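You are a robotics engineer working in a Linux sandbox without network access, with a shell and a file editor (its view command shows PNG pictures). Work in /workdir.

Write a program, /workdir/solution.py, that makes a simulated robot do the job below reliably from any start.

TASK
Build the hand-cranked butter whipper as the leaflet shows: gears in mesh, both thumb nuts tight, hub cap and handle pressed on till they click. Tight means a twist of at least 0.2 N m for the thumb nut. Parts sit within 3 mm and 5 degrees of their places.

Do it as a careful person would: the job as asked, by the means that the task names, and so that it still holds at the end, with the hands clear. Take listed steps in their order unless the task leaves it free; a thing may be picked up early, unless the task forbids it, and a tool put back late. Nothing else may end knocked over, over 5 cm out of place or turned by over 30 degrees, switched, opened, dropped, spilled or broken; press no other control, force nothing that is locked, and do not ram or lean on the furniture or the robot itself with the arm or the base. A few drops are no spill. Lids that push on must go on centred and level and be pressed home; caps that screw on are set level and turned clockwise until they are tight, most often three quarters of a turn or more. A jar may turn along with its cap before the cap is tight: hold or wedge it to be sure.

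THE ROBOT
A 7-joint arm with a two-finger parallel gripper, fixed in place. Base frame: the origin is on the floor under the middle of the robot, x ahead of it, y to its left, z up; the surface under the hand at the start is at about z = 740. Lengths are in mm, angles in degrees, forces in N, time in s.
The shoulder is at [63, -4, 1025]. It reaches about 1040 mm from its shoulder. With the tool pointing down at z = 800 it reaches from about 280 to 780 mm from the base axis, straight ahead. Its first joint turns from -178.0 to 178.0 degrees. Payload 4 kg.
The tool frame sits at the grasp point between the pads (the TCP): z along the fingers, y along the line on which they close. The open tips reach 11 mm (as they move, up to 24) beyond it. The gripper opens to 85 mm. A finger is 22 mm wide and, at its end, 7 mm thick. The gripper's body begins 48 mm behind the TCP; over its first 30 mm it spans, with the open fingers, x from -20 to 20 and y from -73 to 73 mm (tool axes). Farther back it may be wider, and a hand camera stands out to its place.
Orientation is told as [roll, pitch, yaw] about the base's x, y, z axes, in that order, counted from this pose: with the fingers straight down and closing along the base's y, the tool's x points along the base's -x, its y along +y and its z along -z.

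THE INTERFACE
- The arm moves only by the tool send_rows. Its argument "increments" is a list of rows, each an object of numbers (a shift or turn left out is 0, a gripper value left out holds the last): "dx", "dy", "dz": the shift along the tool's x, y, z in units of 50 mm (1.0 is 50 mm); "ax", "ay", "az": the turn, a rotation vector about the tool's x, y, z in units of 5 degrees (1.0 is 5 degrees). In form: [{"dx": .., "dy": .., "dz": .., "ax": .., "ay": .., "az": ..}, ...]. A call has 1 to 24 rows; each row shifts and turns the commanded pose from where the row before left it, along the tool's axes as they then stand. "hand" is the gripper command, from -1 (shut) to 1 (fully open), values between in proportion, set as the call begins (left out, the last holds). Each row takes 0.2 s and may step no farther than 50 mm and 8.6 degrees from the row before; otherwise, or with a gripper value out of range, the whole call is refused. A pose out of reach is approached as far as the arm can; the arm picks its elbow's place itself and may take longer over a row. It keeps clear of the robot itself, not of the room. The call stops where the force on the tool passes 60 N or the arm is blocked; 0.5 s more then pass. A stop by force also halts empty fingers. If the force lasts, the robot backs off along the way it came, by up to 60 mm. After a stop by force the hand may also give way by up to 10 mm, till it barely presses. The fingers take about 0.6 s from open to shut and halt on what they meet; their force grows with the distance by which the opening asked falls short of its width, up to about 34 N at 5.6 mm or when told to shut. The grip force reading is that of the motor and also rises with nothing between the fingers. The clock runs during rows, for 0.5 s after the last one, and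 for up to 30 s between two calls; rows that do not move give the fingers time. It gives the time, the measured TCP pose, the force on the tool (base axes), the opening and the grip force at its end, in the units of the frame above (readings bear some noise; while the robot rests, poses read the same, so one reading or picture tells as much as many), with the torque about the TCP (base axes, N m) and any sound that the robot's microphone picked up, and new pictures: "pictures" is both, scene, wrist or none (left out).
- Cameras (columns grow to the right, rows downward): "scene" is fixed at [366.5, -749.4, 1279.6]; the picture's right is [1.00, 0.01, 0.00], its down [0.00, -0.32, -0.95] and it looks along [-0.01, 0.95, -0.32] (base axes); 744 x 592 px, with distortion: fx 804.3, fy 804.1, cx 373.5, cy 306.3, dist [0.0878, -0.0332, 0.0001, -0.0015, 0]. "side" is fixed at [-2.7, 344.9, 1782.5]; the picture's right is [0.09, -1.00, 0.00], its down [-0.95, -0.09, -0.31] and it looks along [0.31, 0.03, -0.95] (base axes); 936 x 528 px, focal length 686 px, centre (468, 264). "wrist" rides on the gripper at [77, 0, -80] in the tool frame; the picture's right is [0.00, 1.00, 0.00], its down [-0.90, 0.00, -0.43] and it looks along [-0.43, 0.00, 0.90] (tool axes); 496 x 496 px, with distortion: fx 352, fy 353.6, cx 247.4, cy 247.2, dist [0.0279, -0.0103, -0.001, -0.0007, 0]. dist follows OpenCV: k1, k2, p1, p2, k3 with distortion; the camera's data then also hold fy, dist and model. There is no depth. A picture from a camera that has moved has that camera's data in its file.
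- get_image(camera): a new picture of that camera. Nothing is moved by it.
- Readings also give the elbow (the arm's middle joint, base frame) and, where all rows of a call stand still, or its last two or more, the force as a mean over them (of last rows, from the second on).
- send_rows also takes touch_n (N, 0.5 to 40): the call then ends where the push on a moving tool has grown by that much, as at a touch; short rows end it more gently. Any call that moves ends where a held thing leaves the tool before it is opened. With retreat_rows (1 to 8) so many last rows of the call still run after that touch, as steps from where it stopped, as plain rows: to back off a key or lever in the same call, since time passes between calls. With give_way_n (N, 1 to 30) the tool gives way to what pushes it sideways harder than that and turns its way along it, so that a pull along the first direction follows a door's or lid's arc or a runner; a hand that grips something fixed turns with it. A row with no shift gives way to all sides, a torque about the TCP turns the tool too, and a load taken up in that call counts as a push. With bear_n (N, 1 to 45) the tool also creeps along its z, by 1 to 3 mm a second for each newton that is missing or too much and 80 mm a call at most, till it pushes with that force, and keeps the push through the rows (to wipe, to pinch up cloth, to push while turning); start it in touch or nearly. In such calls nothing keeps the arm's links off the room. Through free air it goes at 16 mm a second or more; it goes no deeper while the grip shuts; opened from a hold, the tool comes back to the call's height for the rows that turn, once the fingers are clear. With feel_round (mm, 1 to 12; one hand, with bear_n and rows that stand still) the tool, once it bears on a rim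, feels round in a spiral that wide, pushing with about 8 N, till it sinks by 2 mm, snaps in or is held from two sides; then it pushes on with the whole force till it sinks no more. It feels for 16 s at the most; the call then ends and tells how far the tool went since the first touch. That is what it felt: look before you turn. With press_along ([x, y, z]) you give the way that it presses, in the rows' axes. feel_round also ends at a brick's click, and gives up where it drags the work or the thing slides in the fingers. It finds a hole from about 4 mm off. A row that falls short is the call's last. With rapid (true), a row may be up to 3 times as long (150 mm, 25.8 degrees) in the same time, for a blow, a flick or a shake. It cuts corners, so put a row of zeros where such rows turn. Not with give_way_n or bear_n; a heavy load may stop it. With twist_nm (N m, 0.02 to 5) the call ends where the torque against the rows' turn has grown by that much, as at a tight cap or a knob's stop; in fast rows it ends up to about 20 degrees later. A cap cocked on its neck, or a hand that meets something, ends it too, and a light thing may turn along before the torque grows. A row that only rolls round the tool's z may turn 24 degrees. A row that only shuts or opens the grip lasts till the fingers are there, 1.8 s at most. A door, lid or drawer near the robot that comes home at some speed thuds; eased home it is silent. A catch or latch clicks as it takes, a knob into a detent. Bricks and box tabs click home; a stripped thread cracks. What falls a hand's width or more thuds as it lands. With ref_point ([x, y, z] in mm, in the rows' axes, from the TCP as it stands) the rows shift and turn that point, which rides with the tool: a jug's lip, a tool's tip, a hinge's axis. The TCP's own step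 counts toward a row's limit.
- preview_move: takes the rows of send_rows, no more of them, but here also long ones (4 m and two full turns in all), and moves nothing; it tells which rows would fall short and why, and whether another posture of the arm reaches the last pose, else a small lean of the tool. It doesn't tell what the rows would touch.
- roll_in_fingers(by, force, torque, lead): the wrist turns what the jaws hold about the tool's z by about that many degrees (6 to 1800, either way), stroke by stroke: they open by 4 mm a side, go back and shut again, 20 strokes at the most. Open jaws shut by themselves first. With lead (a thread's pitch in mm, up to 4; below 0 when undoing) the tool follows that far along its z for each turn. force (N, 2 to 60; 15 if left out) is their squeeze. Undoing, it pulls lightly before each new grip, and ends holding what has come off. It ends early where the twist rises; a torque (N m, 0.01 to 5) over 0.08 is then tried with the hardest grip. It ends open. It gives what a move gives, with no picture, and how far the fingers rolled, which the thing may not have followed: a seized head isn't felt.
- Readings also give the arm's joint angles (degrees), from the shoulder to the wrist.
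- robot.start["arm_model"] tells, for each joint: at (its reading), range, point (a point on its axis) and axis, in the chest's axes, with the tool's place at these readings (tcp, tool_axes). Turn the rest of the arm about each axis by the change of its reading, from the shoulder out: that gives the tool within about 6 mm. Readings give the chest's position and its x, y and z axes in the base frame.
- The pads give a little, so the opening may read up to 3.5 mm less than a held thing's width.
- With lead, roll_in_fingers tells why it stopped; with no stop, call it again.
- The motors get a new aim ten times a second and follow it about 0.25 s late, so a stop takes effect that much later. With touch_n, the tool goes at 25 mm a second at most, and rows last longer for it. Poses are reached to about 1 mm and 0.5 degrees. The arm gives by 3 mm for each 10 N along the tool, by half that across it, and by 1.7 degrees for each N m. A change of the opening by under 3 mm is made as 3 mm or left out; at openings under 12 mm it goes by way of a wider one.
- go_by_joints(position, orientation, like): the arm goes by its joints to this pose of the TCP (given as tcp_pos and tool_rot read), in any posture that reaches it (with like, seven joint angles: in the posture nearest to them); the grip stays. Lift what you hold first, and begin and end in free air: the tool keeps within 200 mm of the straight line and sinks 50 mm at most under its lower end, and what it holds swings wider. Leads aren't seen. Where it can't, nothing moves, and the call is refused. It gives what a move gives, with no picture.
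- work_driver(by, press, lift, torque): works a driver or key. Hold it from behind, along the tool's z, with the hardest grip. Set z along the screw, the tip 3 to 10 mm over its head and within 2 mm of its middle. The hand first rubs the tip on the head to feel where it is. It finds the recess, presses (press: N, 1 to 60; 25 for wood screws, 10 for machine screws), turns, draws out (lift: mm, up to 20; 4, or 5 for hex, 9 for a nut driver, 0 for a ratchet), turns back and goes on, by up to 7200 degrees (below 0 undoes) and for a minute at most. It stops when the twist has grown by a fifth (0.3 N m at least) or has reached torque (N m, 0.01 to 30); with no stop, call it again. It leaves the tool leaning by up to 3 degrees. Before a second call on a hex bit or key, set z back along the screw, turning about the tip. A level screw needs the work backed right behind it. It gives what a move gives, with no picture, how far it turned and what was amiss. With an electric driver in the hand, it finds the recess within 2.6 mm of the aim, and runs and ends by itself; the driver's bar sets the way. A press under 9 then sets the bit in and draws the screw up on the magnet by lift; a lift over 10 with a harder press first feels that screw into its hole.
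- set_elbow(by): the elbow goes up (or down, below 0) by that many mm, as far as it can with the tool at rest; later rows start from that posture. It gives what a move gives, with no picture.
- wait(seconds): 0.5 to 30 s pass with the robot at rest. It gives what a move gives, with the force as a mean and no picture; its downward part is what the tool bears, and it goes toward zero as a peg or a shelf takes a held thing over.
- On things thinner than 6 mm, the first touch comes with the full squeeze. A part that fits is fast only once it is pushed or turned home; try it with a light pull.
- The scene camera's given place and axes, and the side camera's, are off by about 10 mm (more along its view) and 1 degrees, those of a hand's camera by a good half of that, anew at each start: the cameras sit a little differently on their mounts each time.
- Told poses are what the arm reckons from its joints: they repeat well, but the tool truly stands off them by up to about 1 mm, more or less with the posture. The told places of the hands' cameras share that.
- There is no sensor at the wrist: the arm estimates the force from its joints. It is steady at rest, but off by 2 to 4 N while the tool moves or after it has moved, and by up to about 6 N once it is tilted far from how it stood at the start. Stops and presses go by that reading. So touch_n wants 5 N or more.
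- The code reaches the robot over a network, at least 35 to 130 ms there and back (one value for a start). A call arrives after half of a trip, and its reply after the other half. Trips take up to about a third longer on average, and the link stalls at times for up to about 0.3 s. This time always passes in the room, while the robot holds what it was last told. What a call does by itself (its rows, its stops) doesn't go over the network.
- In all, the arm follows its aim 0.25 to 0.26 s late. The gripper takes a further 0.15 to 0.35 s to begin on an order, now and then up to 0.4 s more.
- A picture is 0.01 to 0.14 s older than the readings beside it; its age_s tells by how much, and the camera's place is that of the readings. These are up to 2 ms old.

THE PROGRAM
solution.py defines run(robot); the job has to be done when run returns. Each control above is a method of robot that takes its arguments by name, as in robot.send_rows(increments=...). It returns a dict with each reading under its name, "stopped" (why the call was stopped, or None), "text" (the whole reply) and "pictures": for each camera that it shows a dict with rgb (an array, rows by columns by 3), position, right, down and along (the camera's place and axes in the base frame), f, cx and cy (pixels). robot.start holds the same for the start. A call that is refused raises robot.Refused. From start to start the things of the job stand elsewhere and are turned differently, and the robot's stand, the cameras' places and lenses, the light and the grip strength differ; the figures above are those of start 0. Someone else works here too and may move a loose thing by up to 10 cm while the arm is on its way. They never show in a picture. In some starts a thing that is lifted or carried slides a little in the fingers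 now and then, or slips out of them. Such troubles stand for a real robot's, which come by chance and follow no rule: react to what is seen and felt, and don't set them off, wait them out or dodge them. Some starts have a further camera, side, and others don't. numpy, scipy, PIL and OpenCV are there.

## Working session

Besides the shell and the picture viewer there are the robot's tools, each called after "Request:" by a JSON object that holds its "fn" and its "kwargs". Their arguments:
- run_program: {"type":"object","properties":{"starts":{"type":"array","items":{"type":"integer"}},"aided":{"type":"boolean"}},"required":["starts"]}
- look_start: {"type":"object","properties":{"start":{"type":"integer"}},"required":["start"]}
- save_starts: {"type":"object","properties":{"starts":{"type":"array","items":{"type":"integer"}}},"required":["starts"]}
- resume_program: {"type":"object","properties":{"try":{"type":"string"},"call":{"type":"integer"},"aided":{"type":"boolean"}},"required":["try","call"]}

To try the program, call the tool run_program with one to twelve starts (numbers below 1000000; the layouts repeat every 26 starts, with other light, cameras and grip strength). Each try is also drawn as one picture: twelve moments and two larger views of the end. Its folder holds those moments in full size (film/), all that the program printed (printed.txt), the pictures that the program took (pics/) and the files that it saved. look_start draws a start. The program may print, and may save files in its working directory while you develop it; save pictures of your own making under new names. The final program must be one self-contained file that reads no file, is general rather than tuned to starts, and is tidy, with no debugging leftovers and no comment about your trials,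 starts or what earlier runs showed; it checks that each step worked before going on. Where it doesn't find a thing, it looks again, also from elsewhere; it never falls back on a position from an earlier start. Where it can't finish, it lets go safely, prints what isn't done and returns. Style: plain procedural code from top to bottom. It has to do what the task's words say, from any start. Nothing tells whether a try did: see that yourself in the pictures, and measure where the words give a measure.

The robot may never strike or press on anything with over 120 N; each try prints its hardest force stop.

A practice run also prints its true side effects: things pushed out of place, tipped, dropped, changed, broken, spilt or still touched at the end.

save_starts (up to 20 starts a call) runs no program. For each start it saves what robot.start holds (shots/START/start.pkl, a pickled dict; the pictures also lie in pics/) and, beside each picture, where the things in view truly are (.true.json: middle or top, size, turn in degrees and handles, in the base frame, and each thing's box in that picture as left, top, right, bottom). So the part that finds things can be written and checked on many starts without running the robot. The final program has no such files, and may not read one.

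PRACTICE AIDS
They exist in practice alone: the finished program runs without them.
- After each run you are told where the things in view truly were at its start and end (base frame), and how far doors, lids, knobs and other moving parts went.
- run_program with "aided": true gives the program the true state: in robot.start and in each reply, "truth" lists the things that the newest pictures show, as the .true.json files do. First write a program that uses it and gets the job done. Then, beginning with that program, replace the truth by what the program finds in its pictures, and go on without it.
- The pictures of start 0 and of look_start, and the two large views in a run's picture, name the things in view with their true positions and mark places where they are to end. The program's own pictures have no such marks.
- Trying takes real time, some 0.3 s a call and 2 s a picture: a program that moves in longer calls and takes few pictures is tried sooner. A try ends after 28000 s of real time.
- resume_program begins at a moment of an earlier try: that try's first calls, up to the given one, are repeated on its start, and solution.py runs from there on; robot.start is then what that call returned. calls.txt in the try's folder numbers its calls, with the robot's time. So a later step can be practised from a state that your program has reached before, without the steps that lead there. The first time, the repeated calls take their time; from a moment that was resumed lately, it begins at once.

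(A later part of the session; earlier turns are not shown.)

```bash
cd /workdir && cat src/50_motion.py src/60_planning.py src/70_survey.py
```

```text
# ---------------------------------------------------------------- moving the arm

LEAST_STRETCH, FULL_STRETCH = 275.0, 730.0  # from the shoulder to the wrist
TRAVEL_HEIGHT = TABLE + 200  # of the empty hand's lowest point
TRAVEL_RADIUS = 590.0


def arm_for(tool):
    """The arm's stretch, and the wrist's twist, bend and roll for a tool pose, with the elbow up."""
    wrist = tool[:3, 3] - HAND_LENGTH * tool[:3, 2] - SHOULDER
    stretch, out = norm(wrist), unit(wrist)
    cos = np.clip((FOREARM ** 2 + stretch ** 2 - UPPER_ARM ** 2) / (2 * FOREARM * stretch), -1, 1)
    forearm = cos * out - np.sqrt(1 - cos ** 2) * unit([0, 0, 1] - out[2] * out)
    side = unit(np.array([-out[1], out[0], 0]))
    x, y, z = forearm @ tool[:3, :3]
    twist = np.degrees(np.arctan2(side @ tool[:3, 2], np.cross(side, forearm) @ tool[:3, 2]))
    roll = np.degrees(np.arctan2(y, x))
    if abs(twist) > 60:  # the wrist bends sideways or backwards, and its first and last joints share the roll
        roll = wrap(roll - twist)
    return SimpleNamespace(stretch=stretch, twist=twist, bend=np.degrees(np.arccos(min(z, 1))), roll=roll)


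def within_reach(tool):
    """The pose, drawn in towards the robot or pushed out as far as the arm needs."""
    outwards = polar(azimuth(tool), 0, 0)[:3, 0]
    for _ in range(150):
        arm = arm_for(tool)
        if LEAST_STRETCH <= arm.stretch <= FULL_STRETCH and arm.bend < 113:
            break
        tool = at(*outwards * (2 if arm.stretch < LEAST_STRETCH else -2)) @ tool
    return tool


def lean_and_yaw(tool):
    """Splits the tool's orientation into a lean (rotation vector) and a yaw that follows the wrist's roll."""
    axis = np.cross([0, 0, -1], tool[:3, 2])
    lean = unit(axis) * np.degrees(np.arctan2(norm(axis), -tool[2, 2]))
    about = azimuth(tool) + arm_for(tool).roll - 180
    return np.r_[lean, about + wrap(yaw_of(turn(*-lean) @ tool @ DOWN) - about)]


def line(start, end, step=45.0, angle=7.5):
    """Tool poses from start to end, at most step mm and angle degrees apart."""
    first, last, shift = lean_and_yaw(start), lean_and_yaw(end), end[:3, 3] - start[:3, 3]
    turning = norm(last[:3] - first[:3]) + abs(last[3] - first[3])
    count = int(np.ceil(max(norm(shift) / step, turning / angle, 1)))
    poses = []
    for share in np.arange(1, count + 1) / count:
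        now = first + share * (last - first)
        poses.append(at(*start[:3, 3] + share * shift) @ turn(*now[:3]) @ turn(z=now[3]) @ DOWN)
    return poses


def rows_for(poses):
    rows = []
    for start, end in zip([S.aim] + poses, poses):
        change = inv(start) @ end
        rows.append(dict(zip(('dx', 'dy', 'dz', 'ax', 'ay', 'az'), np.r_[change[:3, 3] / 50, rotvec(change) / 5].tolist())))
    return rows


def note(reply):
    S.reply, S.tool = reply, tool_of(reply)
    S.heard += str(reply.get('heard', ''))


def send(poses, gap=None, pictures='none', **guards):
    """Moves through the poses. Returns False where one of the guards stopped the move."""
    if gap is not None:
        guards['hand'] = float(np.clip(gap / 42.5 - 1, -1, 1))
    for first in range(0, len(poses), 24):
        batch = poses[first:first + 24]
        wanted = pictures if first + 24 >= len(poses) else 'none'
        note(S.robot.send_rows(increments=rows_for(batch), pictures=wanted, **guards))
        S.aim, stopped = batch[-1], S.reply['stopped']
        missed = norm((S.aim - S.tool)[:3, 3])
        if stopped and "row's line" in stopped:
            S.aim = at_level(S.aim, S.tool)
        elif stopped or 'out of reach' in S.reply['text']:
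            S.aim = S.tool
        if S.held and abs(S.reply['finger_gap'] - S.held.gap) > 2.5 and gap is None:
            S.held.lost, S.held = True, None
            raise Trouble('it slipped out of the fingers')
        if stopped and ('touch_n' in guards or 'twist_nm' in guards):
            return False
        if stopped or 'out of reach' in S.reply['text'] and missed > 8:
            S.shunned.append(poses[-1])
            raise Trouble(stopped or 'a pose was out of reach')
    return True


def set_gap(gap):
    send([S.aim], gap)


def look(poses=(), gap=None):
    """Moves through the poses in free air and takes a picture."""
    poses = list(poses) or [S.aim]
    send(poses + poses[-1:], gap, 'wrist')
    view = view_of(S.reply)
    S.camera_places.append(inv(view.tool) @ view.told)
    place = np.mean(S.camera_places, axis=0)
    place[:3, :3] = Rotation.from_matrix(place[:3, :3]).as_matrix()
    S.tool = view.tool = view.told @ inv(place)  # the camera's pose is told more finely than the TCP's
    miss = inv(S.aim) @ S.tool
    S.aim = S.aim @ nudge(0.25 * np.r_[miss[:3, 3], rotvec(miss)])  # most of a miss is scatter, the rest is drift
    return view


def overhead(tool):
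    """The pose above this one at which the hand clears all that stands on the table."""
    return raised(tool, max(0.0, TRAVEL_HEIGHT - apply(tool, hand_points(40))[:, 2].min()))


def unbent(tool):
    """The pose, set upright if the wrist bends sideways or backwards, which it must undo before it swings round."""
    return at(*tool[:3, 3], lean_and_yaw(tool)[3]) @ DOWN if abs(arm_for(tool).twist) > 60 else tool


def route(goal):
    """Poses that lead up, round the robot and down to the goal."""
    ends = [overhead(unbent(S.aim)), overhead(unbent(goal))]
    if apart(*ends) > 150:
        ends[1:1] = [polar(azimuth(end), min(0, TRAVEL_RADIUS - radius(end)), 0) @ inv(polar(azimuth(end), 0, 0)) @ end
                     for end in ends]
    poses = [S.aim]
    for corner in [overhead(S.aim), *ends, overhead(goal), goal]:
        if not np.allclose(corner, poses[-1], atol=1e-3):
            poses += line(poses[-1], corner)
    return [within_reach(pose) for pose in poses[1:]]


def cells_of(points):
    columns, rows = np.clip(np.int32((points[:, :2] - MAP_CORNER) / CELL + 0.5), 0, np.array(MAP_SIZE) - 1).T
    return rows, columns


def skyline():
    """A map of the heights at which the hand and its load pass safely over what stands on the table."""
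    foreign = S.foreign.data + np.outer(S.foreign.data[:, 2] >= TABLE + LEVELS[-1], [0, 0, 75]) + [0, 0, 10]
    points = np.vstack([foreign] + [apply(t.pose, SHAPES[t.name].skin) for t in S.things if t is not S.held])
    tops = np.full(MAP_SIZE[::-1], TABLE + 15, np.float32)
    np.maximum.at(tops, cells_of(points), points[:, 2])
    return cv2.dilate(tops, cv2.getStructuringElement(cv2.MORPH_ELLIPSE, (21, 21))) + 12


def cleared(tool, points, tops):
    """The pose, raised until the points that ride with the tool are above the skyline."""
    for _ in range(50):
        tool = within_reach(tool)
        placed = apply(tool, points)
        if (placed[:, 2] >= tops[cells_of(placed)]).all():
            break
        tool = raised(tool, 5)
    return tool


def carrying(goal):
    """Poses that carry the held part gently to the goal, no higher than the things on the way ask for."""
    points = np.vstack([hand_points(S.held.gap), apply(S.held.grip, SHAPES[S.held.name].skin[::20])])
    tops = skyline()
    poses = line(S.aim, cleared(S.aim, points, tops), 25)
    for corner in (unbent(S.aim), unbent(goal), goal):
        for pose in line(poses[-1], at_level(corner, poses[-1]), 25, 7):
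            pose = cleared(at_level(pose, poses[-1]), points, tops)
            if pose[2, 3] > poses[-1][2, 3] + 6:
                poses += line(poses[-1], at_level(poses[-1], pose), 25)
            poses += line(poses[-1], pose, 30)
    return [within_reach(pose) for pose in poses + line(poses[-1], goal, 25)]


# ---------------------------------------------------------------- choosing a grasp

def box_points(low, high, spacing):
    """Points on the faces of a box."""
    sides = [np.linspace(a, b, int((b - a) / spacing) + 2) for a, b in zip(low, high)]
    points = np.stack(np.meshgrid(*sides), -1).reshape(-1, 3)
    return points[((points == low) | (points == high)).any(1)]


def hand_points(gap):
    """Points on the hand's surface, in the tool's frame. The fingertips may come close to what lies below them."""
    boxes = finger_boxes(gap)[:4]
    boxes[0, 1] += 1, 0, -1.5
    finger = np.vstack([box_points(*box, spacing) for box, spacing in zip(boxes, (3, 4, 5, 7))])
    body = [box_points(*box, 8) for box in (([-30, -40, -95], [30, 40, -48]), ([38, -25, -128], [105, 25, -73]),
                                            ([-60, -25, -130], [-30, 25, -82]), ([35, -48, -168], [83, 48, -126]))]
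    wrist = [np.column_stack([ring(42.0, np.arange(0, 360, 15)), np.full(24, z)]) for z in range(-300, -85, 12)]
    return np.vstack([finger, finger * [1, -1, 1]] + body + wrist)


ANY_YAW = np.arange(0, 360, 15)
ASTRIDE_A_GAP = np.arange(15, 360, 30)  # each pad meets two teeth of twelve
LEANS = (0, 8, -8, 16, -16, 24, -24, 32, 40)
ABOVE_PART = 45.0


def hold(width, spots, yaws=ANY_YAW, leans=LEANS):
    """How a part is held: its width there, and upright frames at the fingertips' depth, closing along their y."""
    return SimpleNamespace(width=width, frames=[spot @ turn(z=yaw) for spot in spots for yaw in yaws], leans=leans)


HOLDS = {
    'bowl': hold(3, [turn(z=yaw) @ at(0, 44.8, 48) for yaw in ANY_YAW], (0, 180)),
    'beater': hold(10.2, [at(z=52)]),
    'lid': hold(7.8, [at(RED_X, 0, 21)]),
    'pinion': hold(26.9, [at(z=2)], ASTRIDE_A_GAP),
    'blue gear': hold(26.9, [at(z=12.5)], ASTRIDE_A_GAP),
    'red gear': hold(18, [at(z=20)]),
    'sleeve': hold(17, [at(z=11)]),
    'bar': hold(28, [at(x, 0, z) for x in (0, -12) for z in (-1, 0.8)], (0, 180), LEANS[:7]),
    'nut': hold(27, [at(z=2.5)]),
    'crank': hold(28, [at(z=1.5)], (0, 180)),
    'cap': hold(20, [at(z=2)]),
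    'handle': hold(26, [at(z=17)]),
}

# Where a part that lies on its side or its head is pinched: these frames are at the middle between the pads.
PINCHES = {
    'bowl': hold(3, [turn(z=yaw) @ at(0, 44.8, 60) for yaw in ANY_YAW], (0,)),
    'beater': hold(10.2, [at(z=58)]),
    'lid': hold(26, [at(-POST_X, 0, 3), at(POST_X, 0, 3)], (0,)),
    'pinion': hold(26.9, [at(z=5)], ASTRIDE_A_GAP),
    'blue gear': hold(50.6, [at(z=5)]),
    'red gear': hold(18, [at(z=25)]),
    'sleeve': hold(17, [at(z=16)]),
    'nut': hold(27, [at(z=8)]),
    'crank': hold(71.5, [at(22.75, 0, 5)], (90,)),
    'cap': hold(20, [at(z=6)]),
    'handle': hold(26, [at(z=22.5)]),
}


def hold_lying(thing):
    """How a part is held that is not upright: from above, across those of its pinches that lie most nearly level."""
    pinch = PINCHES[thing.name]
    slopes = [abs(np.degrees(np.arcsin((thing.pose @ frame)[2, 1]))) for frame in pinch.frames]
    spots = {}
    for frame, slope in zip(pinch.frames, slopes):
        if slope < min(slopes) + 16:
            across = thing.pose @ frame
            depth = min(11, across[2, 3] - TABLE - 2 - slope / 2) + 24 - fingertip(pinch.width)
            spot = frame @ turn(y=np.degrees(np.arctan2(across[2, 0], across[2, 2]))) @ at(z=-depth)
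            spots[(np.round(np.r_[spot[:3, 3], np.outer(spot[:3, 1], spot[:3, 1])[0]], 2) + 0.0).tobytes()] = spot
    return hold(pinch.width, spots.values(), (0, 180), (-55, -45, -30, -22, -15, 0, 15, 25, 35, 45, 55))


def tool_at(frame, lean):
    """The tool's pose with its fingertips at the frame, leaning about the line on which they close."""
    corner_drop = 7 * abs(np.sin(np.radians(lean)))
    return frame @ at(z=corner_drop) @ DOWN @ turn(y=lean) @ at(np.clip(lean / 2, -4, 4), 0, -24.2)


def strain(tool, rise):
    """The cost of a pose for the arm, which must also be able to rise from it."""
    arm, risen, lean = arm_for(tool), arm_for(raised(tool, rise)), 180 - tilt_of(tool)
    forward, sideways = ring(arm.bend, abs(arm.twist))[0]
    awkward = [lean / 12, arm.roll / 50, max(0, risen.stretch - 690, 330 - arm.stretch) / 12,
               max(0, risen.bend - 95, 20 - arm.bend) / 6, np.clip(0.2 * sideways - forward, 0, sideways) / 4]
    failures = sum(apart(tool, other) < 30 and norm((tool - other)[:3, :3]) < 0.6 for other in S.shunned)
    beyond = [risen.stretch - FULL_STRETCH, LEAST_STRETCH - arm.stretch, risen.bend - 112, lean - 80,
              abs(arm.roll) - (150 if abs(arm.twist) > 50 else 170)]
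    return np.square(awkward).sum() + 80 * failures + sum(300 + 20 * excess for excess in beyond if excess > 0)


def crowding(obstacles, tool, hand):
    """The cost of the hand's nearness to the table, to known things and to foreign ones."""
    points, cost = apply(tool, hand), 0.0
    for tree, limit in ((obstacles, np.inf), (S.foreign, 120)):
        gaps = np.minimum(tree.query(points, distance_upper_bound=14)[0], points[:, 2] - TABLE)
        nearest = np.maximum(np.sort(gaps)[:8], 0)
        cost = max(cost, min(limit, 10 * np.exp(-nearest / 2).sum() + 200 * (nearest[0] < 1.3)))
    return cost


def obstacles_of(things):
    return cKDTree(np.vstack([apply(thing.pose, SHAPES[thing.name].skin) for thing in things]))


def open_gap(width):
    return max(width + 12, 22)


def loose_gap(width):
    return max(width + 6, 16)


def choose_grasp(thing, seats, rise, hovering=False):
    """The best way to take a thing and bring it to one of the seats, each given as (pose, cost)."""
    how = hold_lying(thing) if tilt_of(thing.pose) > 45 else HOLDS[thing.name]
    here, there = obstacles_of(S.things), obstacles_of([t for t in S.things if t is not thing])
    opened, loosened = hand_points(open_gap(how.width)), hand_points(loose_gap(how.width))
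    options = []
    for frame in how.frames:
        for lean in how.leans:
            grasp = tool_at(frame, lean)
            tool = thing.pose @ grasp
            detour = hovering * min(12, (apart(tool, S.aim) + norm(rotvec(inv(S.aim) @ tool))) / 4)
            options.append((strain(tool, ABOVE_PART) + detour, frame, grasp))
    best, known = SimpleNamespace(cost=np.inf), {}
    for cost, frame, grasp in sorted(options, key=lambda option: option[0]):
        if cost < best.cost:
            cost += crowding(here, thing.pose @ grasp, opened)
        ends = [(cost + extra + strain(seat @ grasp, rise), seat) for seat, extra in seats if cost + extra < best.cost]
        for total, seat in sorted(ends, key=lambda end: end[0]):
            if total < best.cost:
                key = (np.round(seat @ grasp, 2) + 0.0).tobytes()
                if key not in known:
                    known[key] = crowding(there, seat @ grasp, loosened)
                if total + known[key] < best.cost:
                    best = SimpleNamespace(cost=total + known[key], thing=thing, frame=frame, grasp=grasp, seat=seat,
                                           width=how.width, seats=seats, rise=rise)
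    return best


# ---------------------------------------------------------------- looking over the table

def vantage(angle, distance, z=1085.0, lean=25.0, yaw=180.0):
    """A tool pose for looking; at a lean of 25 degrees the camera looks straight down."""
    return polar(angle, distance, z) @ turn(z=yaw) @ DOWN @ turn(y=lean)


def look_from(vantages):
    return [look(route(pose), 85) for pose in vantages]


def sweep(shift=0):
    """Pictures of the whole table within reach: an outer row and an inner one."""
    outer = [vantage(angle - shift, 585, 1085 + 4 * shift) for angle in np.linspace(-24, 81, 8)]
    inner = [vantage(angle - shift, 420, 1050 + 4 * shift) for angle in np.linspace(-15, 80, 6)]
    return look_from(inner[::-1] + outer)


def take_normal_posture():
    joints = S.reply['joint angles']
    if abs(joints[2]) > 35 or abs(joints[4]) > 60 or min(joints[3], joints[5]) < 0:
        angle = float(np.clip(azimuth(S.tool), 0, 70))
        goal = vantage(angle, 560, 1085)
        orientation = Rotation.from_matrix((goal @ DOWN)[:3, :3]).as_euler('xyz', degrees=True)
        if S.aim[2, 3] < 1010:
            send(upwards(1030 - S.aim[2, 3]))
        with suppress(S.robot.Refused):
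            note(S.robot.go_by_joints(position=goal[:3, 3].tolist(), orientation=orientation.tolist(),
                                      like=[angle, 20, 0, 70, 0, 65, 0]))
            S.aim = S.tool


def calibrate(base, far_views):
    """Looks at the base with the hand turned four ways, to learn how the camera sits on it. Returns the base's pose."""
    angle, distance = azimuth(base), min(radius(base), 640)
    poses = [vantage(angle, distance, TABLE + 225, 0, 180 + roll) for roll in (-115, -40, 40, 115)]
    views = look_from(poses + [vantage(angle, distance - 30, TABLE + 230)])
    base = spot_base(views)
    if base is not None:
        base = fit_mount(views, base, [6, 6, 6, 0.6, 0.6, 0.6, 8, 8, 0, 4], (16, 12, 10, 8, 6, 5))
        for used in (views, views + far_views, views + far_views):
            base = fit_mount(used, base)
        share = min(agreement('base', base, [view]) for view in views)
        dbg('calibration', share, S.mount[:3, 3], rotvec(S.mount))
        if share > 0.35:
            return base
    S.mount = np.eye(4)
    return None


def survey_table():
    """Calibrates the camera, and finds the parts and what stands near them."""
    missing = [step.name for step in STEPS] + ['leaflet']
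    views = []
    for shift in (0, 7, -7):
        views = views[-14:] + sweep(shift)
        if not S.calibrated:
            rough = spot_base(views[-14:])
            pose = None if rough is None else calibrate(rough, views[-14:])
            if pose is None:
                views = []
                continue
            S.base, S.calibrated = SimpleNamespace(name='base', pose=pose, built=True, lost=False), True
            S.things, S.table_tone = [S.base], table_tone(views, pose)
        maps = level_maps(views)
        S.table = table_in(maps)
        missing = find_things(missing, views, maps, S.table)
        map_the_rest(maps)
        dbg('survey, missing', missing)
        if set(missing) <= {'leaflet'}:
            return
    if not S.calibrated:
        raise Missing('the base is nowhere to be seen')


def search(name, stray=None):
    """Looks for a part: about the place of the stray one, then all over the table. Lists what it finds."""
    known, S.things = S.things, [thing for thing in S.things if thing is not stray]
    near = stray.pose if stray else S.base.pose
    angle, distance = np.clip(azimuth(near), -20, 72), np.clip(radius(near) - 40, 400, 585)
    close = [vantage(angle + side, distance - 50 * (side == 0), 1050) for side in (-11, 0, 11)]
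    views = []
    for shift, strictness in ((None, 1.0), (0, 0.95), (7, 0.8)):
        views += look_from(close) if shift is None else sweep(shift)
        if not find_things([name], views, level_maps(views), S.open_table, strictness, tumbled=True):
            dbg('found again', name, S.things[-1].pose[:3, 3], 'from', near[:3, 3])
            return S.things[-1:]
    S.things = known
    return []
```

```bash
cd /workdir && cat src/80_taking.py src/85_setting.py
```

```text
# ---------------------------------------------------------------- taking a part

def screens(thing):
    """The shapes and poses of the other things that may hide part of this one."""
    return [(SHAPES[other.name], other.pose) for other in S.things if other is not thing and other.name != 'leaflet'
            and (other is S.held or apart(other.pose, thing.pose) < 130)]


def lower(goal, force=6.0, beyond=3.0):
    """Goes straight down to the goal and a little beyond, up to a touch. Returns how far above the goal it ends."""
    above = at_level(goal, S.aim)
    send(line(S.aim, above) + line(above, raised(goal, -beyond), 4), touch_n=force)
    return S.tool[2, 3] - goal[2, 3]


def upwards(height):
    return [within_reach(pose) for pose in line(S.aim, raised(S.aim, height), 15)]


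def go_up():
    height = overhead(S.aim)[2, 3] - S.aim[2, 3]
    if height > 1:
        send(upwards(height))


def loose_parts(name):
    """The parts of that name that still lie on the table, after a search for those whose place is unknown."""
    for thing in [thing for thing in S.things if thing.lost]:
        S.tried_in_vain.append(thing.pose)
        if not search(thing.name, thing):
            raise Missing(f'the {thing.name} is nowhere to be seen')
    found = [thing for thing in S.things if thing.name == name and not thing.built] or search(name)
    if not found:
        raise Missing(f'the {name} is nowhere to be seen')
    return found


def confirm(thing, view):
    """Corrects a loose part's pose from a close view, or finds that it is gone."""
    pose, share = settle(thing.name, thing.pose, [view], 4, screens(thing))
    dbg('  confirm', thing.name, view.index, share, (pose - thing.pose)[:3, 3], wrap(yaw_of(pose) - yaw_of(thing.pose)))
    if share < 0.36 or share < 0.5 and not coloured_like(thing.name, pose, [view]):
        raise Trouble('it is no longer where it was')
    thing.pose, thing.lost = pose, False


def approach(plan):
    """Brings the open fingers over a loose part and looks at it. Returns the plan, made anew for what it shows."""
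    for _ in range(3):
        above = raised(plan.thing.pose @ plan.grasp, ABOVE_PART)
        dbg(plan.thing.name, 'plan', plan.cost, above[:3, 3], 'lean', 180 - tilt_of(above), 'rolls', arm_for(above).roll, arm_for(plan.seat @ plan.grasp).roll)
        plan.thing.lost = True  # until the picture shows it
        if strain(plan.thing.pose @ plan.grasp, ABOVE_PART) > 550:
            raise Trouble('it seems to lie out of reach')
        confirm(plan.thing, look(route(above), open_gap(plan.width)))
        plan = choose_grasp(plan.thing, plan.seats, plan.rise, hovering=True)
        change = inv(above) @ raised(plan.thing.pose @ plan.grasp, ABOVE_PART)
        if norm(change[:3, 3]) < 16 and norm(rotvec(change)) < 20:
            break
    return plan


def pick_up(plan):
    """Takes and lifts a part. Returns the seat that suits the grasp."""
    plan = approach(plan)
    thing, expected = plan.thing, plan.thing.pose
    goal = expected @ plan.grasp
    send([within_reach(pose) for pose in line(S.aim, raised(goal, ABOVE_PART - 5))])
    left = lower(goal, 7, 0)
    view = look()
    pose, share = fit(thing.name, expected, [view], [1.5, 1.5, 0.3, 0, 0, 2], screens(thing), COARSE)
    dbg('  around', view.index, 'left', left, share, (pose - expected)[:3, 3], (view.tool - goal)[:3, 3])
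    if left > 2.5 or apart(pose, expected) > 2.5 or share < 0.3:
        thing.lost = share < 0.15
        raise Trouble('the fingers did not get round it')
    set_gap(0)
    if abs(S.reply['finger_gap'] - plan.width) > 2.5:
        raise Trouble('the fingers did not close on it')
    off_centre = (inv(view.tool) @ pose @ plan.frame)[1, 3]
    thing.grip, thing.frame = at(y=-off_centre) @ inv(view.tool) @ pose, plan.frame
    thing.gap, thing.home, thing.share, S.held = S.reply['finger_gap'], pose, share, thing
    check_grip(look(upwards(35)), [1, 0.7, 0.3, 0.7, 1.5, 2])
    return plan.seat


SLIDES = [at(), at(z=-3), at(z=-7), at(4), at(-4), turn(y=7), turn(y=-7)]


def check_grip(view, spreads=(0.5, 0.3, 0.3, 0.4, 0.7, 1)):
    """Measures how the held part sits in the fingers; it may have slid."""
    thing = S.held
    expected = view.tool @ thing.grip
    pivot = expected @ thing.frame @ at(z=6)
    pose, share = fit(thing.name, expected, [view], spreads, pivot=pivot)
    if share < 0.88 * thing.share:
        guesses = [pivot @ slide @ inv(pivot) @ expected for slide in SLIDES]
        slid, better = best_of(fit(thing.name, guess, [view], [3, 0.5, 3, 1, 5, 4], (), COARSE, pivot)
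                               for guess in guesses)
        dbg('  slid?', share, better, (inv(pivot) @ slid @ inv(expected) @ pivot)[:3, 3], rotvec(inv(pivot) @ slid @ inv(expected) @ pivot))
        if better > share + 0.14:
            pose, share = slid, better
    dbg('  grip', view.index, share, (inv(pivot) @ pose @ inv(expected) @ pivot)[:3, 3], rotvec(inv(pivot) @ pose @ inv(expected) @ pivot), 'gap', view.gap)
    thing.pose, thing.grip, thing.share = pose, inv(view.tool) @ pose, share


def let_go():
    """Stops pressing, opens the fingers a little and takes the hand up."""
    gap, S.held = loose_gap(S.reply['finger_gap']), None
    send([at_level(S.aim, S.tool)], gap)
    go_up()


def put_down(pose):
    """Sets the held part down on the table."""
    thing = S.held
    check_grip(look(carrying(raised(pose @ inv(thing.grip), 25))))
    lower(pose @ inv(thing.grip), beyond=5)
    thing.pose = pose
    let_go()


def stopovers(plan):
    """Poses on a free stretch of the table, each with the cost of taking the part from there to its seat."""
    thing, free = plan.thing, S.free_table.copy()
    for other in S.things:
        free &= ~footprint(other.name, other.pose, 40 if other is S.base else 0)
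    room = np.minimum(cv2.distanceTransform(np.uint8(free), cv2.DIST_L2, 5) * CELL, 100)
    out = (map_cells() - SHOULDER[:2]) @ [1, 1j]
    merit = room - np.abs(np.abs(out) - 560) / 6 - np.abs(np.angle(out, deg=True) - 30) / 4
    spot = map_cells().reshape(-1, 2)[merit.argmax()]
    twins = [SimpleNamespace(name=thing.name, pose=at(*spot, TABLE, yaw) @ stance)
             for stance in KINDS[thing.name].stances if stance is not ON_REST for yaw in range(0, 360, 30)]
    dbg('  stopover', spot, room.ravel()[merit.argmax()])
    return [(twin.pose, choose_grasp(twin, plan.seats, plan.rise).cost) for twin in twins]


def fetch(name, seats, rise):
    """Takes a part so that it can go to one of the seats, setting it down on the way if no single grasp will do."""
    plan = min([choose_grasp(thing, seats, rise) for thing in loose_parts(name)], key=lambda plan: plan.cost)
    if plan.cost > 150:
        detour = choose_grasp(plan.thing, stopovers(plan), 25)
        dbg('  detour', plan.cost, detour.cost)
        if detour.cost < plan.cost - 30:
            put_down(pick_up(detour))
            plan = choose_grasp(plan.thing, seats, rise)
    return pick_up(plan)


# ---------------------------------------------------------------- setting a part on

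def step_of(name, host, spot, z, entry, period=0, mate=None, twist=0, rise=0):
    """A part goes to a spot of its host, z over the table and entry mm below where it first meets what takes it.

    It fits at every period degrees (0: at any turn) from the turn of its mate, or else of its host; where it
    sticks, it is tried twist degrees further. It is lined up rise mm over its seat.
    """
    return SimpleNamespace(name=name, host=host, spot=spot, z=z, entry=entry, period=period, mate=mate, twist=twist,
                           rise=rise or entry + 14)


STEPS = [
    step_of('bowl', 'base', (0, 0), 14, 5, rise=30),
    step_of('beater', 'bowl', (0, 0), 20, 17, rise=72),
    step_of('lid', 'base', (0, 0), 84, 50, 180),
    step_of('pinion', 'lid', (0, 0), 90, 10, 60, 'beater', 10, rise=38),
    step_of('blue gear', 'lid', BLUE_XY, 90.3, 25, 360 / 24, 'pinion', 2.5),
    step_of('red gear', 'lid', (RED_X, 0), 103, 21, 360 / 28, 'blue gear', 2.2),
    step_of('sleeve', 'base', (-POST_X, 0), 90, 44),
    step_of('sleeve', 'base', (POST_X, 0), 90, 44),
    step_of('bar', 'base', (0, 0), 116, 41, 360),
    step_of('nut', 'base', (-POST_X, 0), 129.3, 4.7),
    step_of('nut', 'base', (POST_X, 0), 129.3, 4.7, rise=30),
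    step_of('crank', 'red gear', (0, 0), 138.5, 19, 60, twist=3),
    step_of('cap', 'red gear', (0, 0), 150.5, 6.5),
    step_of('handle', 'crank', (CRANK_LENGTH, 0, 24), 147.5, 14),
]
PRESSED = ('cap', 'handle')
DROOP = at(9) @ turn(y=3.6) @ at(-9)  # the crank tips over the edge of the hub until it rests on the nut


def built(name):
    return next(thing for thing in S.things if thing.name == name and thing.built)


def seats(step):
    """The poses in which the step's part fits, each with a cost."""
    x, y = (built(step.host).pose @ at(*step.spot))[:2, 3]
    mate = built(step.mate or step.host).pose
    yaw = yaw_of(mate) if step.period else 0
    if step.name in ('blue gear', 'red gear'):  # a gap faces a tooth of the mate's twelve
        towards = np.degrees(np.arctan2(y - mate[1, 3], x - mate[0, 3]))
        yaw = towards + 180 + (0.5 - (yaw - towards) / 30) * step.period
    poses = [at(x, y, TABLE + step.z, yaw + angle) for angle in np.arange(0, 359, step.period or 15)]
    off_line = [wrap(yaw_of(pose) - yaw_of(S.base.pose)) for pose in poses]
    if step.name == 'lid':  # the crank's side should be within easy reach
        return [(pose, (max(0, radius(pose @ at(POST_X)) - 640) / 6) ** 2) for pose in poses]
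    if step.name == 'red gear':  # its hexagon should let the crank lie along the bar
        return [(pose, abs(wrap(off, 60)) / 3) for pose, off in zip(poses, off_line)]
    return [(pose, 0) for pose, off in zip(poses, off_line) if step.name != 'crank' or abs(off) <= 30]


def shift_whipper(change):
    for thing in S.things:
        if thing.built:
            thing.pose = change @ thing.pose


def fit_whipper(view, spread, spans):
    """How far all that is built has moved as one, and the share of its edges that the view bears out."""
    parts = [thing for thing in S.things if thing.built]
    edges = [(view, visible_edges(view, SHAPES[part.name], part.pose, screens(part))) for part in parts]
    eye, rests = inv(camera_of(view)) @ S.base.pose, [inv(S.base.pose) @ part.pose for part in parts]
    values, share = adjust(lambda v: edges, lambda v: [eye @ at(*v) @ rest for rest in rests],
                           [spread, spread, 0, 0.7 * spread], spans)
    return S.base.pose @ at(*values) @ inv(S.base.pose), share


def inspect_whipper():
    """Looks straight down on the whipper with the empty hand and measures where it stands. Returns the view."""
    for attempt in range(3):
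        view, = look_from([vantage(azimuth(S.base.pose), radius(S.base.pose) - 30, TABLE + 225)])
        change, share = fit_whipper(view, 3, COARSE)
        if share < 0.45:
            change, share = best_of([(change, share), fit_whipper(view, 10, (20, 16, 12, 10) + COARSE)])
        dbg('  whipper', view.index, share, (change @ S.base.pose - S.base.pose)[:3, 3], yaw_of(change))
        if share > 0.33:
            shift_whipper(change)
            return view
        rough = spot_base(sweep(7 * attempt))
        if rough is not None:
            rough = rough @ turn(z=180 * (abs(wrap(yaw_of(rough) - yaw_of(S.base.pose))) > 90))
            shift_whipper(rough @ inv(S.base.pose))
    raise Missing('the whipper is nowhere to be seen')


def line_up(step, seat, height):
    """Holds the part over its seat and looks at both. Returns the seat as the picture shows it."""
    above = raised(seat @ inv(S.held.grip), height)
    view = look(carrying(above) if apart(above, S.aim) > 10 else [within_reach(pose) for pose in line(S.aim, above, 15)])
    check_grip(view)
    change, share = fit_whipper(view, 0.05, FINE)
    moved, better = fit_whipper(view, 3, COARSE)
    dbg('  whipper', share, (change @ seat - seat)[:2, 3], yaw_of(change), 'free', better, (moved @ seat - seat)[:2, 3], yaw_of(moved))
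    if max(share, better) < 0.15:
        raise Trouble('the whipper is no longer where it was')
    shift_whipper(moved if better > max(share + 0.15, 0.45) else change)
    seat = min([pose for pose, _ in seats(step)], key=lambda pose: abs(wrap(yaw_of(pose) - yaw_of(seat))))
    dbg('  off', (S.held.pose - seat)[:3, 3], rotvec(S.held.pose @ inv(seat)))
    return seat


def set_on(step, seat):
    """Lowers the held part on to its seat, feeling round for the way in where it stops short."""
    seat = line_up(step, seat, step.rise)
    left = step.entry
    for attempt in range(13):
        outside = left > step.entry - 4
        if attempt % 4 == 1 and outside:
            seat = line_up(step, seat, step.entry + 5)
        elif attempt:
            send(upwards(4))
        stray = ring(max(0, attempt - 1) ** 0.5 * (0.8 if outside else 0.3), 137.5 * attempt)[0]
        tried = at(*stray) @ seat @ turn(z=step.twist * (0, 1, -1, 2, -2, 3)[attempt % 6])
        left = lower(tried @ inv(S.held.grip), 6 + attempt // 3)
        dbg('  lowered', attempt, 'left', left, (S.tool @ S.held.grip - tried)[:2, 3], S.reply['contact_force'])
        if left < 2 or step.name in PRESSED and left < step.entry - 5:
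            return tried
    raise Trouble('it does not go on')


def check_seated(thing):
    """Makes sure that the part sits where it was let go, and measures how it and the gears have settled."""
    view, seat = inspect_whipper(), thing.pose
    pose, share = fit(thing.name, seat, [view], [1, 1, 2, 0, 0, 3], screens(thing), COARSE)
    dbg('  seated', share, (pose - seat)[:3, 3], wrap(yaw_of(pose) - yaw_of(seat)))
    if (share < 0.3 or apart(pose, seat) > 4) and search(thing.name, thing):
        raise Trouble('it has fallen off')
    thing.built = True
    for part in S.things:
        if part is thing or part.built and part.name in ('lid', 'pinion', 'blue gear', 'red gear', 'crank'):
            spread = 0.7 if part is thing else 0.1
            turns = range(-9, 10, 3) if part.name == 'crank' else [0]  # its edges are easily taken for the bar's
            pose, share = best_of(fit(part.name, spun(part.pose, angle, part.pose), [view], [spread, spread, 0, 0, 0, 3],
                                      screens(part)) for angle in turns)
            if share > 0.3:
                part.pose = pose


def fit_part(step):
    """Brings the step's part from the table to its seat. Returns the part."""
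    seat = fetch(step.name, seats(step), step.rise)
    thing, S.heard = S.held, ''
    thing.pose = set_on(step, seat)
    if step.name == 'crank':
        angle = wrap(yaw_of(S.base.pose) - yaw_of(thing.pose))
        send(circling(at_level(S.aim, S.tool), angle, thing.pose, 0))
        thing.pose = spun(thing.pose, angle, thing.pose) @ DROOP
    let_go()
    check_seated(thing)
    if step.name == 'lid' and abs(wrap(yaw_of(thing.pose) - yaw_of(S.base.pose))) > 90:
        S.base.pose = S.base.pose @ turn(z=180)
    return thing


# ---------------------------------------------------------------- screwing and pressing

PITCH = 1.25
NUT_SEAT = TABLE + 122
NUT_GAP = 36
FIRM_GRIP = 34


def circling(tool, angle, pivot, climb, pace=15):
    """Poses that carry the tool round the pivot's vertical, at most pace degrees apart."""
    count = int(np.ceil(max(abs(angle), 1) / (pace if tilt_of(tool) > 179.5 else min(pace, 8))))
    return [raised(spun(tool, angle * k / count, pivot), climb * k / count) for k in range(1, count + 1)]


def choose_stroke(nut):
    """The tool's pose at the start of a stroke on the seated nut, and how far it can turn from there."""
    obstacles, hand = obstacles_of([thing for thing in S.things if thing is not nut]), hand_points(NUT_GAP)
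    frame, options = at(*nut.pose[:2, 3], NUT_SEAT + 3, azimuth(nut.pose) + 180), []
    for lean in (0, 8, 16, 24):
        tools = [tool_at(frame @ turn(z=angle), lean) for angle in range(120, -121, -15)]
        costs = [lean / 2 + strain(tool, 12) + crowding(obstacles, tool, hand) for tool in tools]
        for first in range(len(tools)):
            for count in range(3, min(13, len(tools) - first)):
                options.append((200 / count + max(costs[first:first + count + 1]), tools[first], 15 * count))
    dbg('  stroke plan', [(c, 180 - tilt_of(t), arm_for(t).roll, s) for c, t, s in [min(options, key=lambda option: option[0])]][0])
    return min(options, key=lambda option: option[0])[1:]


def stroke(nut, start, span, pace=15, **guards):
    """Grips the nut, turns it clockwise, lets go and turns back. Returns how far it went, and whether it resisted."""
    set_gap(0)
    if abs(S.reply['finger_gap'] - HOLDS['nut'].width) > 2.5:
        raise Trouble('the fingers did not close on the nut')
    S.squeeze, height = S.reply['grasp_force'], nut.pose[2, 3] - NUT_SEAT
    resisted = not send(circling(S.aim, -span, nut.pose, -min(height, PITCH * span / 360) - 0.3, pace), **guards)
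    turned = wrap(yaw_of(start) - yaw_of(S.tool) - 90) + 90
    dbg('  stroke', resisted, turned, 'z', (S.tool - raised(start, height))[:3, 3], S.reply['contact_force'], S.squeeze, S.reply['finger_gap'], S.reply['clock'])
    height = max(0, height - PITCH * turned / 360)
    nut.pose = at(*nut.pose[:2, 3], NUT_SEAT + height)
    set_gap(NUT_GAP)
    S.aim, again = at_level(S.aim, S.tool), raised(start, height)
    back = wrap(yaw_of(start) - yaw_of(S.aim) - 90) + 90
    send(circling(S.aim, back, nut.pose, again[2, 3] - S.aim[2, 3]) + [again])
    return turned, resisted


def tighten(nut):
    """Turns a nut down its thread until it resists twice, and then as hard as the pads hold."""
    start, span = choose_stroke(nut)
    first = raised(start, nut.pose[2, 3] - NUT_SEAT)
    send(route(raised(first, 12)), NUT_GAP)
    if lower(first, 7, 0) > 2.5:
        raise Trouble('the fingers did not get round the nut')
    left, stops = (nut.pose[2, 3] - NUT_SEAT) / PITCH * 360 + 60, 0
    while stops < 2 and left > -1200:
        turned, resisted = stroke(nut, start, span, twist_nm=0.25)
        left -= max(turned, 30)
        stops = stops + 1 if resisted and turned < 40 and left < 0 else 0
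    stroke(nut, start, 45)
    for _ in range(round(FIRM_GRIP - S.squeeze)):  # weak fingers slip early; a lasting twist draws the nut further on
        stroke(nut, start, 45, pace=2)
    go_up()
    view, seat = inspect_whipper(), at(*nut.pose[:2, 3], NUT_SEAT)
    pose = best_of(fit('nut', raised(seat, z), [view], [0.2, 0.2, 2, 0, 0, 0], screens(nut)) for z in (0, 3, 7))[0]
    dbg('  nut down', stops, int(2162 - left), (pose - seat)[:3, 3])
    nut.pose = seat
    if pose[2, 3] > NUT_SEAT + 3:
        nut.pose = pose
        raise Trouble('the nut has not gone down')


def clicked():
    return max(S.heard.rfind('snap'), S.heard.rfind('click')) > S.heard.rfind('pop')


def press_home(thing):
    """Presses on a part's top with the shut fingers until it clicks."""
    top = raised(thing.pose, height_of(thing.name))
    frame = at(*top[:3, 3], azimuth(top) + 180)
    obstacles, hand = obstacles_of([other for other in S.things if other is not thing]), hand_points(0)
    goal = min([frame @ turn(z=yaw) @ DOWN @ turn(y=lean) @ at(z=-fingertip(0))
                for lean in (0, 4, 8, 12, 16) for yaw in range(-90, 91, 30)],
               key=lambda tool: strain(tool, 12) + crowding(obstacles, tool, hand))
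    send(route(raised(goal, 12)), 0)
    lower(goal, beyond=5)
    touching = S.aim
    for _ in range(8):
        if clicked() or abs(S.reply['contact_force'][2]) > 40:
            break
        send(line(S.aim, raised(S.aim, -4), 1.5))
        dbg('  press', (S.tool - goal)[:3, 3], S.reply['contact_force'])
    send(line(S.aim, raised(touching, 10), 8))
    go_up()
    check_seated(thing)
    if not clicked():
        raise Trouble('it did not click')


# ---------------------------------------------------------------- the job

def back_off():
    """Leaves the hand empty and clear of everything."""
    if S.held:
        put_down(S.held.home)
    elif overhead(S.aim)[2, 3] > S.aim[2, 3] + 1:
        let_go()


def persist(name, action, subject):
    """Does an action, and after trouble backs off, looks at the whipper and tries again."""
    for attempt in range(6):
        try:
            if attempt:
                back_off()
                if S.shunned:
                    take_normal_posture()
                inspect_whipper()
            return action(subject)
        except Missing:
            raise
        except Trouble as trouble:
            print(f'{name}: {trouble}')
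            dbg('TROUBLE', name, trouble)
    raise Trouble(f'no way with the {name}')


def build(step):
    S.shunned = []
    thing = persist(step.name, fit_part, step)
    if step.name == 'nut':
        persist(step.name, tighten, thing)
    if step.name in PRESSED:
        persist(step.name, press_home, thing)


def run(robot):
    S.robot, S.held, S.heard, S.things, S.camera_places = robot, None, '', [], []
    S.mount, S.calibrated, S.tried_in_vain, S.shunned = np.eye(4), False, [], []
    note(robot.start)
    S.aim = S.tool
    todo = list(STEPS)
    try:
        take_normal_posture()
        survey_table()
        while todo:
            build(todo[0])
            todo.pop(0)
    except (Trouble, robot.Refused) as trouble:
        print(f'Stopped ({trouble}). Not done:', ', '.join(step.name for step in todo))
        with suppress(Trouble, robot.Refused):
            back_off()
```

```bash
cd /workdir && cat dev/wrap.py && cat dev/x_drop.py && cat dev/lab.py && cat dev/ed.py dev/resume.sh && cat tmp/d1.py && cat tmp/drop_plans.json && nproc
```

```text
# ================================================================ DEV ONLY
import pickle, time, traceback
np.set_printoptions(precision=1, suppress=True, linewidth=170)
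DEV = SimpleNamespace(shots=[], trace=[], n=0, truth=[], log=open('log.txt', 'w'), t0=time.time())
NAMES={'whipper base':'base','whipper bowl':'bowl','geared lid':'lid','bridge bar':'bar','wire beater':'beater','brass pinion':'pinion','blue double gear':'blue gear','red crank gear':'red gear','crank arm':'crank','black spacer sleeve':'sleeve','thumb nut':'nut','black hub cap':'cap','wooden crank handle':'handle','whipper leaflet':'leaflet'}
def dbg(*a):
    print(DEV.n, *[round(float(x), 2) if isinstance(x, (float, np.floating)) else x for x in a], file=DEV.log, flush=True)
_note, _look, _run = note, look, run
def note(reply):
    DEV.n += 1
    if reply.get('truth'): DEV.truth = reply['truth']
    if reply.get('stopped') and "row's line" not in reply['stopped'] and 'torque grew' not in reply['stopped']: dbg('   STOPPED', reply['stopped'][:110])
    if 'out of reach' in reply['text']: dbg('   REACH', [l for l in reply['text'].split('\n') if 'reach' in l][0][:150], reply['tcp_pos'], reply['joint angles'])
    if reply.get('heard'): dbg('   heard', reply['heard'])
    DEV.trace.append({k: reply.get(k) for k in ('clock', 'tcp_pos', 'tool_rot', 'joint angles', 'contact_force', 'ft_torque', 'finger_gap', 'grasp_force', 'stopped')})
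    _note(reply)
def look(poses=(), gap=None):
    v = _look(poses, gap); r = S.reply
    d = {k: r[k] for k in ('tcp_pos', 'tool_rot', 'finger_gap', 'joint angles')}; d.update(r['pictures']['wrist'])
    d.update(tag=f'c{DEV.n}', truth=r.get('truth'), tool=v.tool, mount=S.mount, held=(S.held.name, S.held.grip) if S.held else None,
             things=[(t.name, t.pose, t.built) for t in S.things])
    d['rgb'] = cv2.imencode('.png', d['rgb'])[1]; DEV.shots.append(d); v.index = len(DEV.shots) - 1
    return v
def run(robot):
    DEV.n = -1
    try:
        _run(robot)
        if any(t.name == 'handle' and t.built for t in S.things): side_views()
    except Exception: print(traceback.format_exc()[-1500:])
    finally:
        pickle.dump(DEV.trace, open('trace.pkl', 'wb')); pickle.dump(DEV.shots, open('shots.pkl', 'wb')); print('calls', DEV.n, 'pics', len(DEV.shots), 'real', round(time.time() - DEV.t0), 'clock', S.reply['clock'])
_build = build
def build(step):
    k = [i for i, s in enumerate(ALL_STEPS) if s is step][0]
    state = {a: b for a, b in vars(S).items() if a not in ('robot', 'reply')}
    pickle.dump((k, state), open(f'state_{DEV.n}.pkl', 'wb')); dbg('==== STEP', k, step.name, 'clock', S.reply['clock'])
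    _build(step)
ALL_STEPS = list(STEPS)
def side_views():
    c = built('crank').pose @ at(25, 0, 5); ob = obstacles_of(S.things); dbg('==== SIDE', len(DEV.shots))
    for side in (90, -90):
        P = [at(*c[:3, 3], yaw_of(c) + side + d) @ DOWN @ turn(y=lean) @ at(z=-75) for lean in (-35, -20) for d in (-20, 0, 20)]
        cost = lambda p: strain(p, 40) + crowding(ob, p, hand_points(85))
        p = min(P, key=cost)
        if cost(p) < 100: look(route(p), 85)
    go_up()


# ================================================================ DEV ONLY: parts are let fall on the way
import os, random, json
def _plan():
    for i, p in enumerate(json.load(open('/workdir/tmp/drop_plans.json'))):
        try: os.mkdir(f'/workdir/tmp/drop_lock/{i}'); return p
        except FileExistsError: pass
PLAN = _plan(); DROPS = {}
STEPS[:] = [s for i, s in enumerate(STEPS) if i <= PLAN['last'] and i not in PLAN.get('skip', [])]
def tighten(nut): pass
_line_up = line_up
def line_up(step, seat, height):
    key = (step.name, step.spot)
    if height == step.rise and step.name in PLAN['parts'] and DROPS.get(key, 0) < PLAN['times']:
        DROPS[key] = DROPS.get(key, 0) + 1
        poses = carrying(raised(seat @ inv(S.held.grip), height)); k = random.randrange(int(PLAN.get('from', 0) * len(poses)) + 1, len(poses) - 1)
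        send(poses[:k]); thing = S.held; p = S.tool @ thing.grip
        send(poses[k:k + 2], thing.gap + 8); thing.lost, S.held = True, None
        T = S.robot.get_image(camera='scene').get('truth') or []
        dbg('DROP', step.name, f'{k}/{len(poses)}', 'from', (inv(S.base.pose) @ p)[:3, 3], 'tilt', tilt_of(p), 'shot', len(DEV.shots), 'truth',
            [(apply(inv(S.base.pose), np.array(t['centre'])).round(), t.get('tilt', 0)) for t in T if NAMES.get(t['name']) == step.name])
        raise Trouble('it slipped out of the fingers')
    return _line_up(step, seat, height)
import sys,glob,pickle,time; sys.path.insert(0,'/workdir/dev')
for f in sorted(glob.glob('/workdir/src/*.py')): exec(compile(open(f).read(),f,'exec'))
from util import sheet,label
np.set_printoptions(precision=2,suppress=True,linewidth=170)
def mkview(d):
    p=dict(d); p['rgb']=cv2.imdecode(d['rgb'],1)
    v=view_of(dict(pictures={'wrist':p},tcp_pos=d['tcp_pos'],tool_rot=d['tool_rot'],finger_gap=d['finger_gap'])); v.tag=d.get('tag'); v.truth=d.get('truth'); v.raw=p['rgb']; return v
def views(f):
    L=pickle.load(open(f,'rb'))
    if isinstance(L,dict): L=L['shots']
    return [mkview(d) for d in L]
def overlay(v,items,others=(),z=3,size=None,centre=None,fingers=False):
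    im=cv2.resize(np.clip(255*(v.rgb/255)**0.8,0,255).astype(np.uint8),None,fx=z,fy=z,interpolation=cv2.INTER_CUBIC); allp=[]
    for form,pose in items:
        rows=visible_edges(v,SHAPES[form] if isinstance(form,str) else form,pose,others)
        px=project(v,apply(inv(camera_of(v))@pose,rows[:,:3])); allp.append(px)
        for p,w in zip(px,rows[:,9]): cv2.circle(im,tuple(np.round(((p+0.5)*z-0.5)*16).astype(int).tolist()),14,(0,255,255) if w>0.8 else (255,0,255),-1,cv2.LINE_AA,4)
    if fingers:
        u,w=np.meshgrid(np.arange(496),np.arange(496)); d=np.stack([(u-v.lens[0,2])/v.lens[0,0],(w-v.lens[1,2])/v.lens[1,1],u*0+1.],-1).reshape(-1,3)*400
        m=behind_fingers(v,apply(camera_of(v),d),0).reshape(496,496).astype(np.uint8)
        cv2.drawContours(im,cv2.findContours(cv2.resize(m,None,fx=z,fy=z),cv2.RETR_LIST,cv2.CHAIN_APPROX_NONE)[0],-1,(255,255,0),1)
    if size:
        allp=np.vstack(allp) if allp else np.zeros((0,2))
        c=(np.array(centre) if centre is not None else (allp.min(0)+allp.max(0))/2 if len(allp) else np.array([248,248]))*z
        im=cv2.getRectSubPix(im,(size,size),(float(round(c[0]))-.5,float(round(c[1]))-.5))
    return im
S.tried_in_vain=[]
NAMES={'whipper base':'base','whipper bowl':'bowl','geared lid':'lid','bridge bar':'bar','wire beater':'beater','brass pinion':'pinion','blue double gear':'blue gear','red crank gear':'red gear','crank arm':'crank','black spacer sleeve':'sleeve','thumb nut':'nut','black hub cap':'cap','wooden crank handle':'handle','whipper leaflet':'leaflet'}
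def true_pose(t):
    n=NAMES[t['name']]; c=t['centre']; z=c[2]-t['size'][2]/2
    if n=='handle' and t['tilt']>45: return at(c[0],c[1],c[2]-13,t['yaw'])@ON_SIDE
    if abs(z-740)<1: z=740
    P=at(c[0],c[1],z,t['yaw'])
    return P@at(-22) if n=='crank' else P@at(4,0) if n=='beater' else P
X0=nudge([1.7,-0.79,10.75,-0.61,-0.54,0.14])
def load_run(d):
    L=pickle.load(open(d+'/shots.pkl','rb')); V=[]
    for x in L:
        v=mkview(x); v.tool=x['tool']; v.mount=x['mount']; v.held=x['held']; v.things=x['things']; v.joints=x['joint angles']; V.append(v)
    return V
def truths(V):
    T=[]
    for v in V:
        for t in v.truth or []:
            if t['name'] in NAMES and not any(o['name']==t['name'] and o['centre']==t['centre'] for o in T): T.append(t)
    return [(NAMES[t['name']],true_pose(t)@at(0,-90*(t['name']=='whipper leaflet'))) for t in T]
def dbg(*a): pass
S.shunned=[]
def calib(A):
    S.mount=np.eye(4); S.calibrated=False; S.things=[]; views=A[14:19]; base=spot_base(views)
    base = fit_mount(views, base, [6, 6, 6, 0.6, 0.6, 0.6, 8, 8, 0, 4], (16, 12, 10, 8, 6, 5))
    for used in (views, A[:19], A[:19]): base = fit_mount(used, base)
    S.calibrated=True
    return base,min(agreement('base', base, [view]) for view in views)
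def sub(f,a,b,n=1):
    f='/workdir/src/'+f if not f.startswith(('/','dev')) else f
    s=open(f).read(); assert s.count(a)>=1,(f,a); assert n==0 or s.count(a)==n,(f,a,s.count(a)); open(f,'w').write(s.replace(a,b))
#!/bin/bash
# dev/resume.sh RUN CALL [LAST_STEP]: dev build that goes on from the saved state
cd /workdir; dev/build.sh >/dev/null
python - "$@" >> solution.py <<'P'
import sys,base64,zlib
b=base64.b64encode(zlib.compress(open(f'runs/{sys.argv[1]}/state_{sys.argv[2]}.pkl','rb').read())).decode()
print(f'''
import base64, zlib
_k, _state = pickle.loads(zlib.decompress(base64.b64decode("{b}")))
STEPS[:] = STEPS[_k:{int(sys.argv[3])+1 if len(sys.argv)>3 else ''}]
def take_normal_posture(): DEV.n = {sys.argv[2]}
def survey_table(): vars(S).update(_state)
''')
P
python -m py_compile solution.py && echo ok
import sys,pickle,re,numpy as np
exec(open('/workdir/dev/lab.py').read())
INV={v:k for k,v in NAMES.items()}
for r in sys.argv[1:]:
    L=pickle.load(open(r+'/shots.pkl','rb')); log=open(r+'/log.txt').read().split('\n')
    for i,l in enumerate(log):
        m=re.search(r'DROP (.*) (\d+/\d+) from (\[.*?\]) tilt (\S+) shot (\d+)',l)
        if not m: continue
        n,k=m.group(1),int(m.group(5)); base=[p for a,p,b in L[k]['things'] if a=='base'][0]
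        known=[p for a,p,b in L[k]['things'] if a==n]
        seen=None
        for s in L[k:k+4]:
            for t in s['truth'] or []:
                if t['name']==INV[n] and (len(known)==1 or min(norm(np.array(t['centre'])[:2]-p[:2,3]) for p in known)>3) and seen is None: seen=(apply(inv(base),np.array(t['centre'])).round(),t.get('tilt',0))
        nxt=[x for x in log[i+1:i+8] if 'found again' in x]
        print(r[9:],n,m.group(2),m.group(3),'tilt',m.group(4),'->',seen,'OK' if nxt else 'FAIL')
[{"parts":["bowl","beater","lid"],"times":2,"last":2},
 {"parts":["beater","lid","pinion"],"times":2,"last":3},
 {"parts":["lid","pinion","blue gear"],"times":2,"last":4},
 {"parts":["pinion","blue gear","red gear"],"times":2,"last":5},
 {"parts":["red gear","sleeve","bar"],"times":2,"last":8},
 {"parts":["bar","nut"],"times":2,"last":10},
 {"parts":["crank","cap","handle"],"times":2,"last":13,"skip":[9,10]},
 {"parts":["cap","handle"],"times":3,"last":13,"skip":[9,10]}]
2
```

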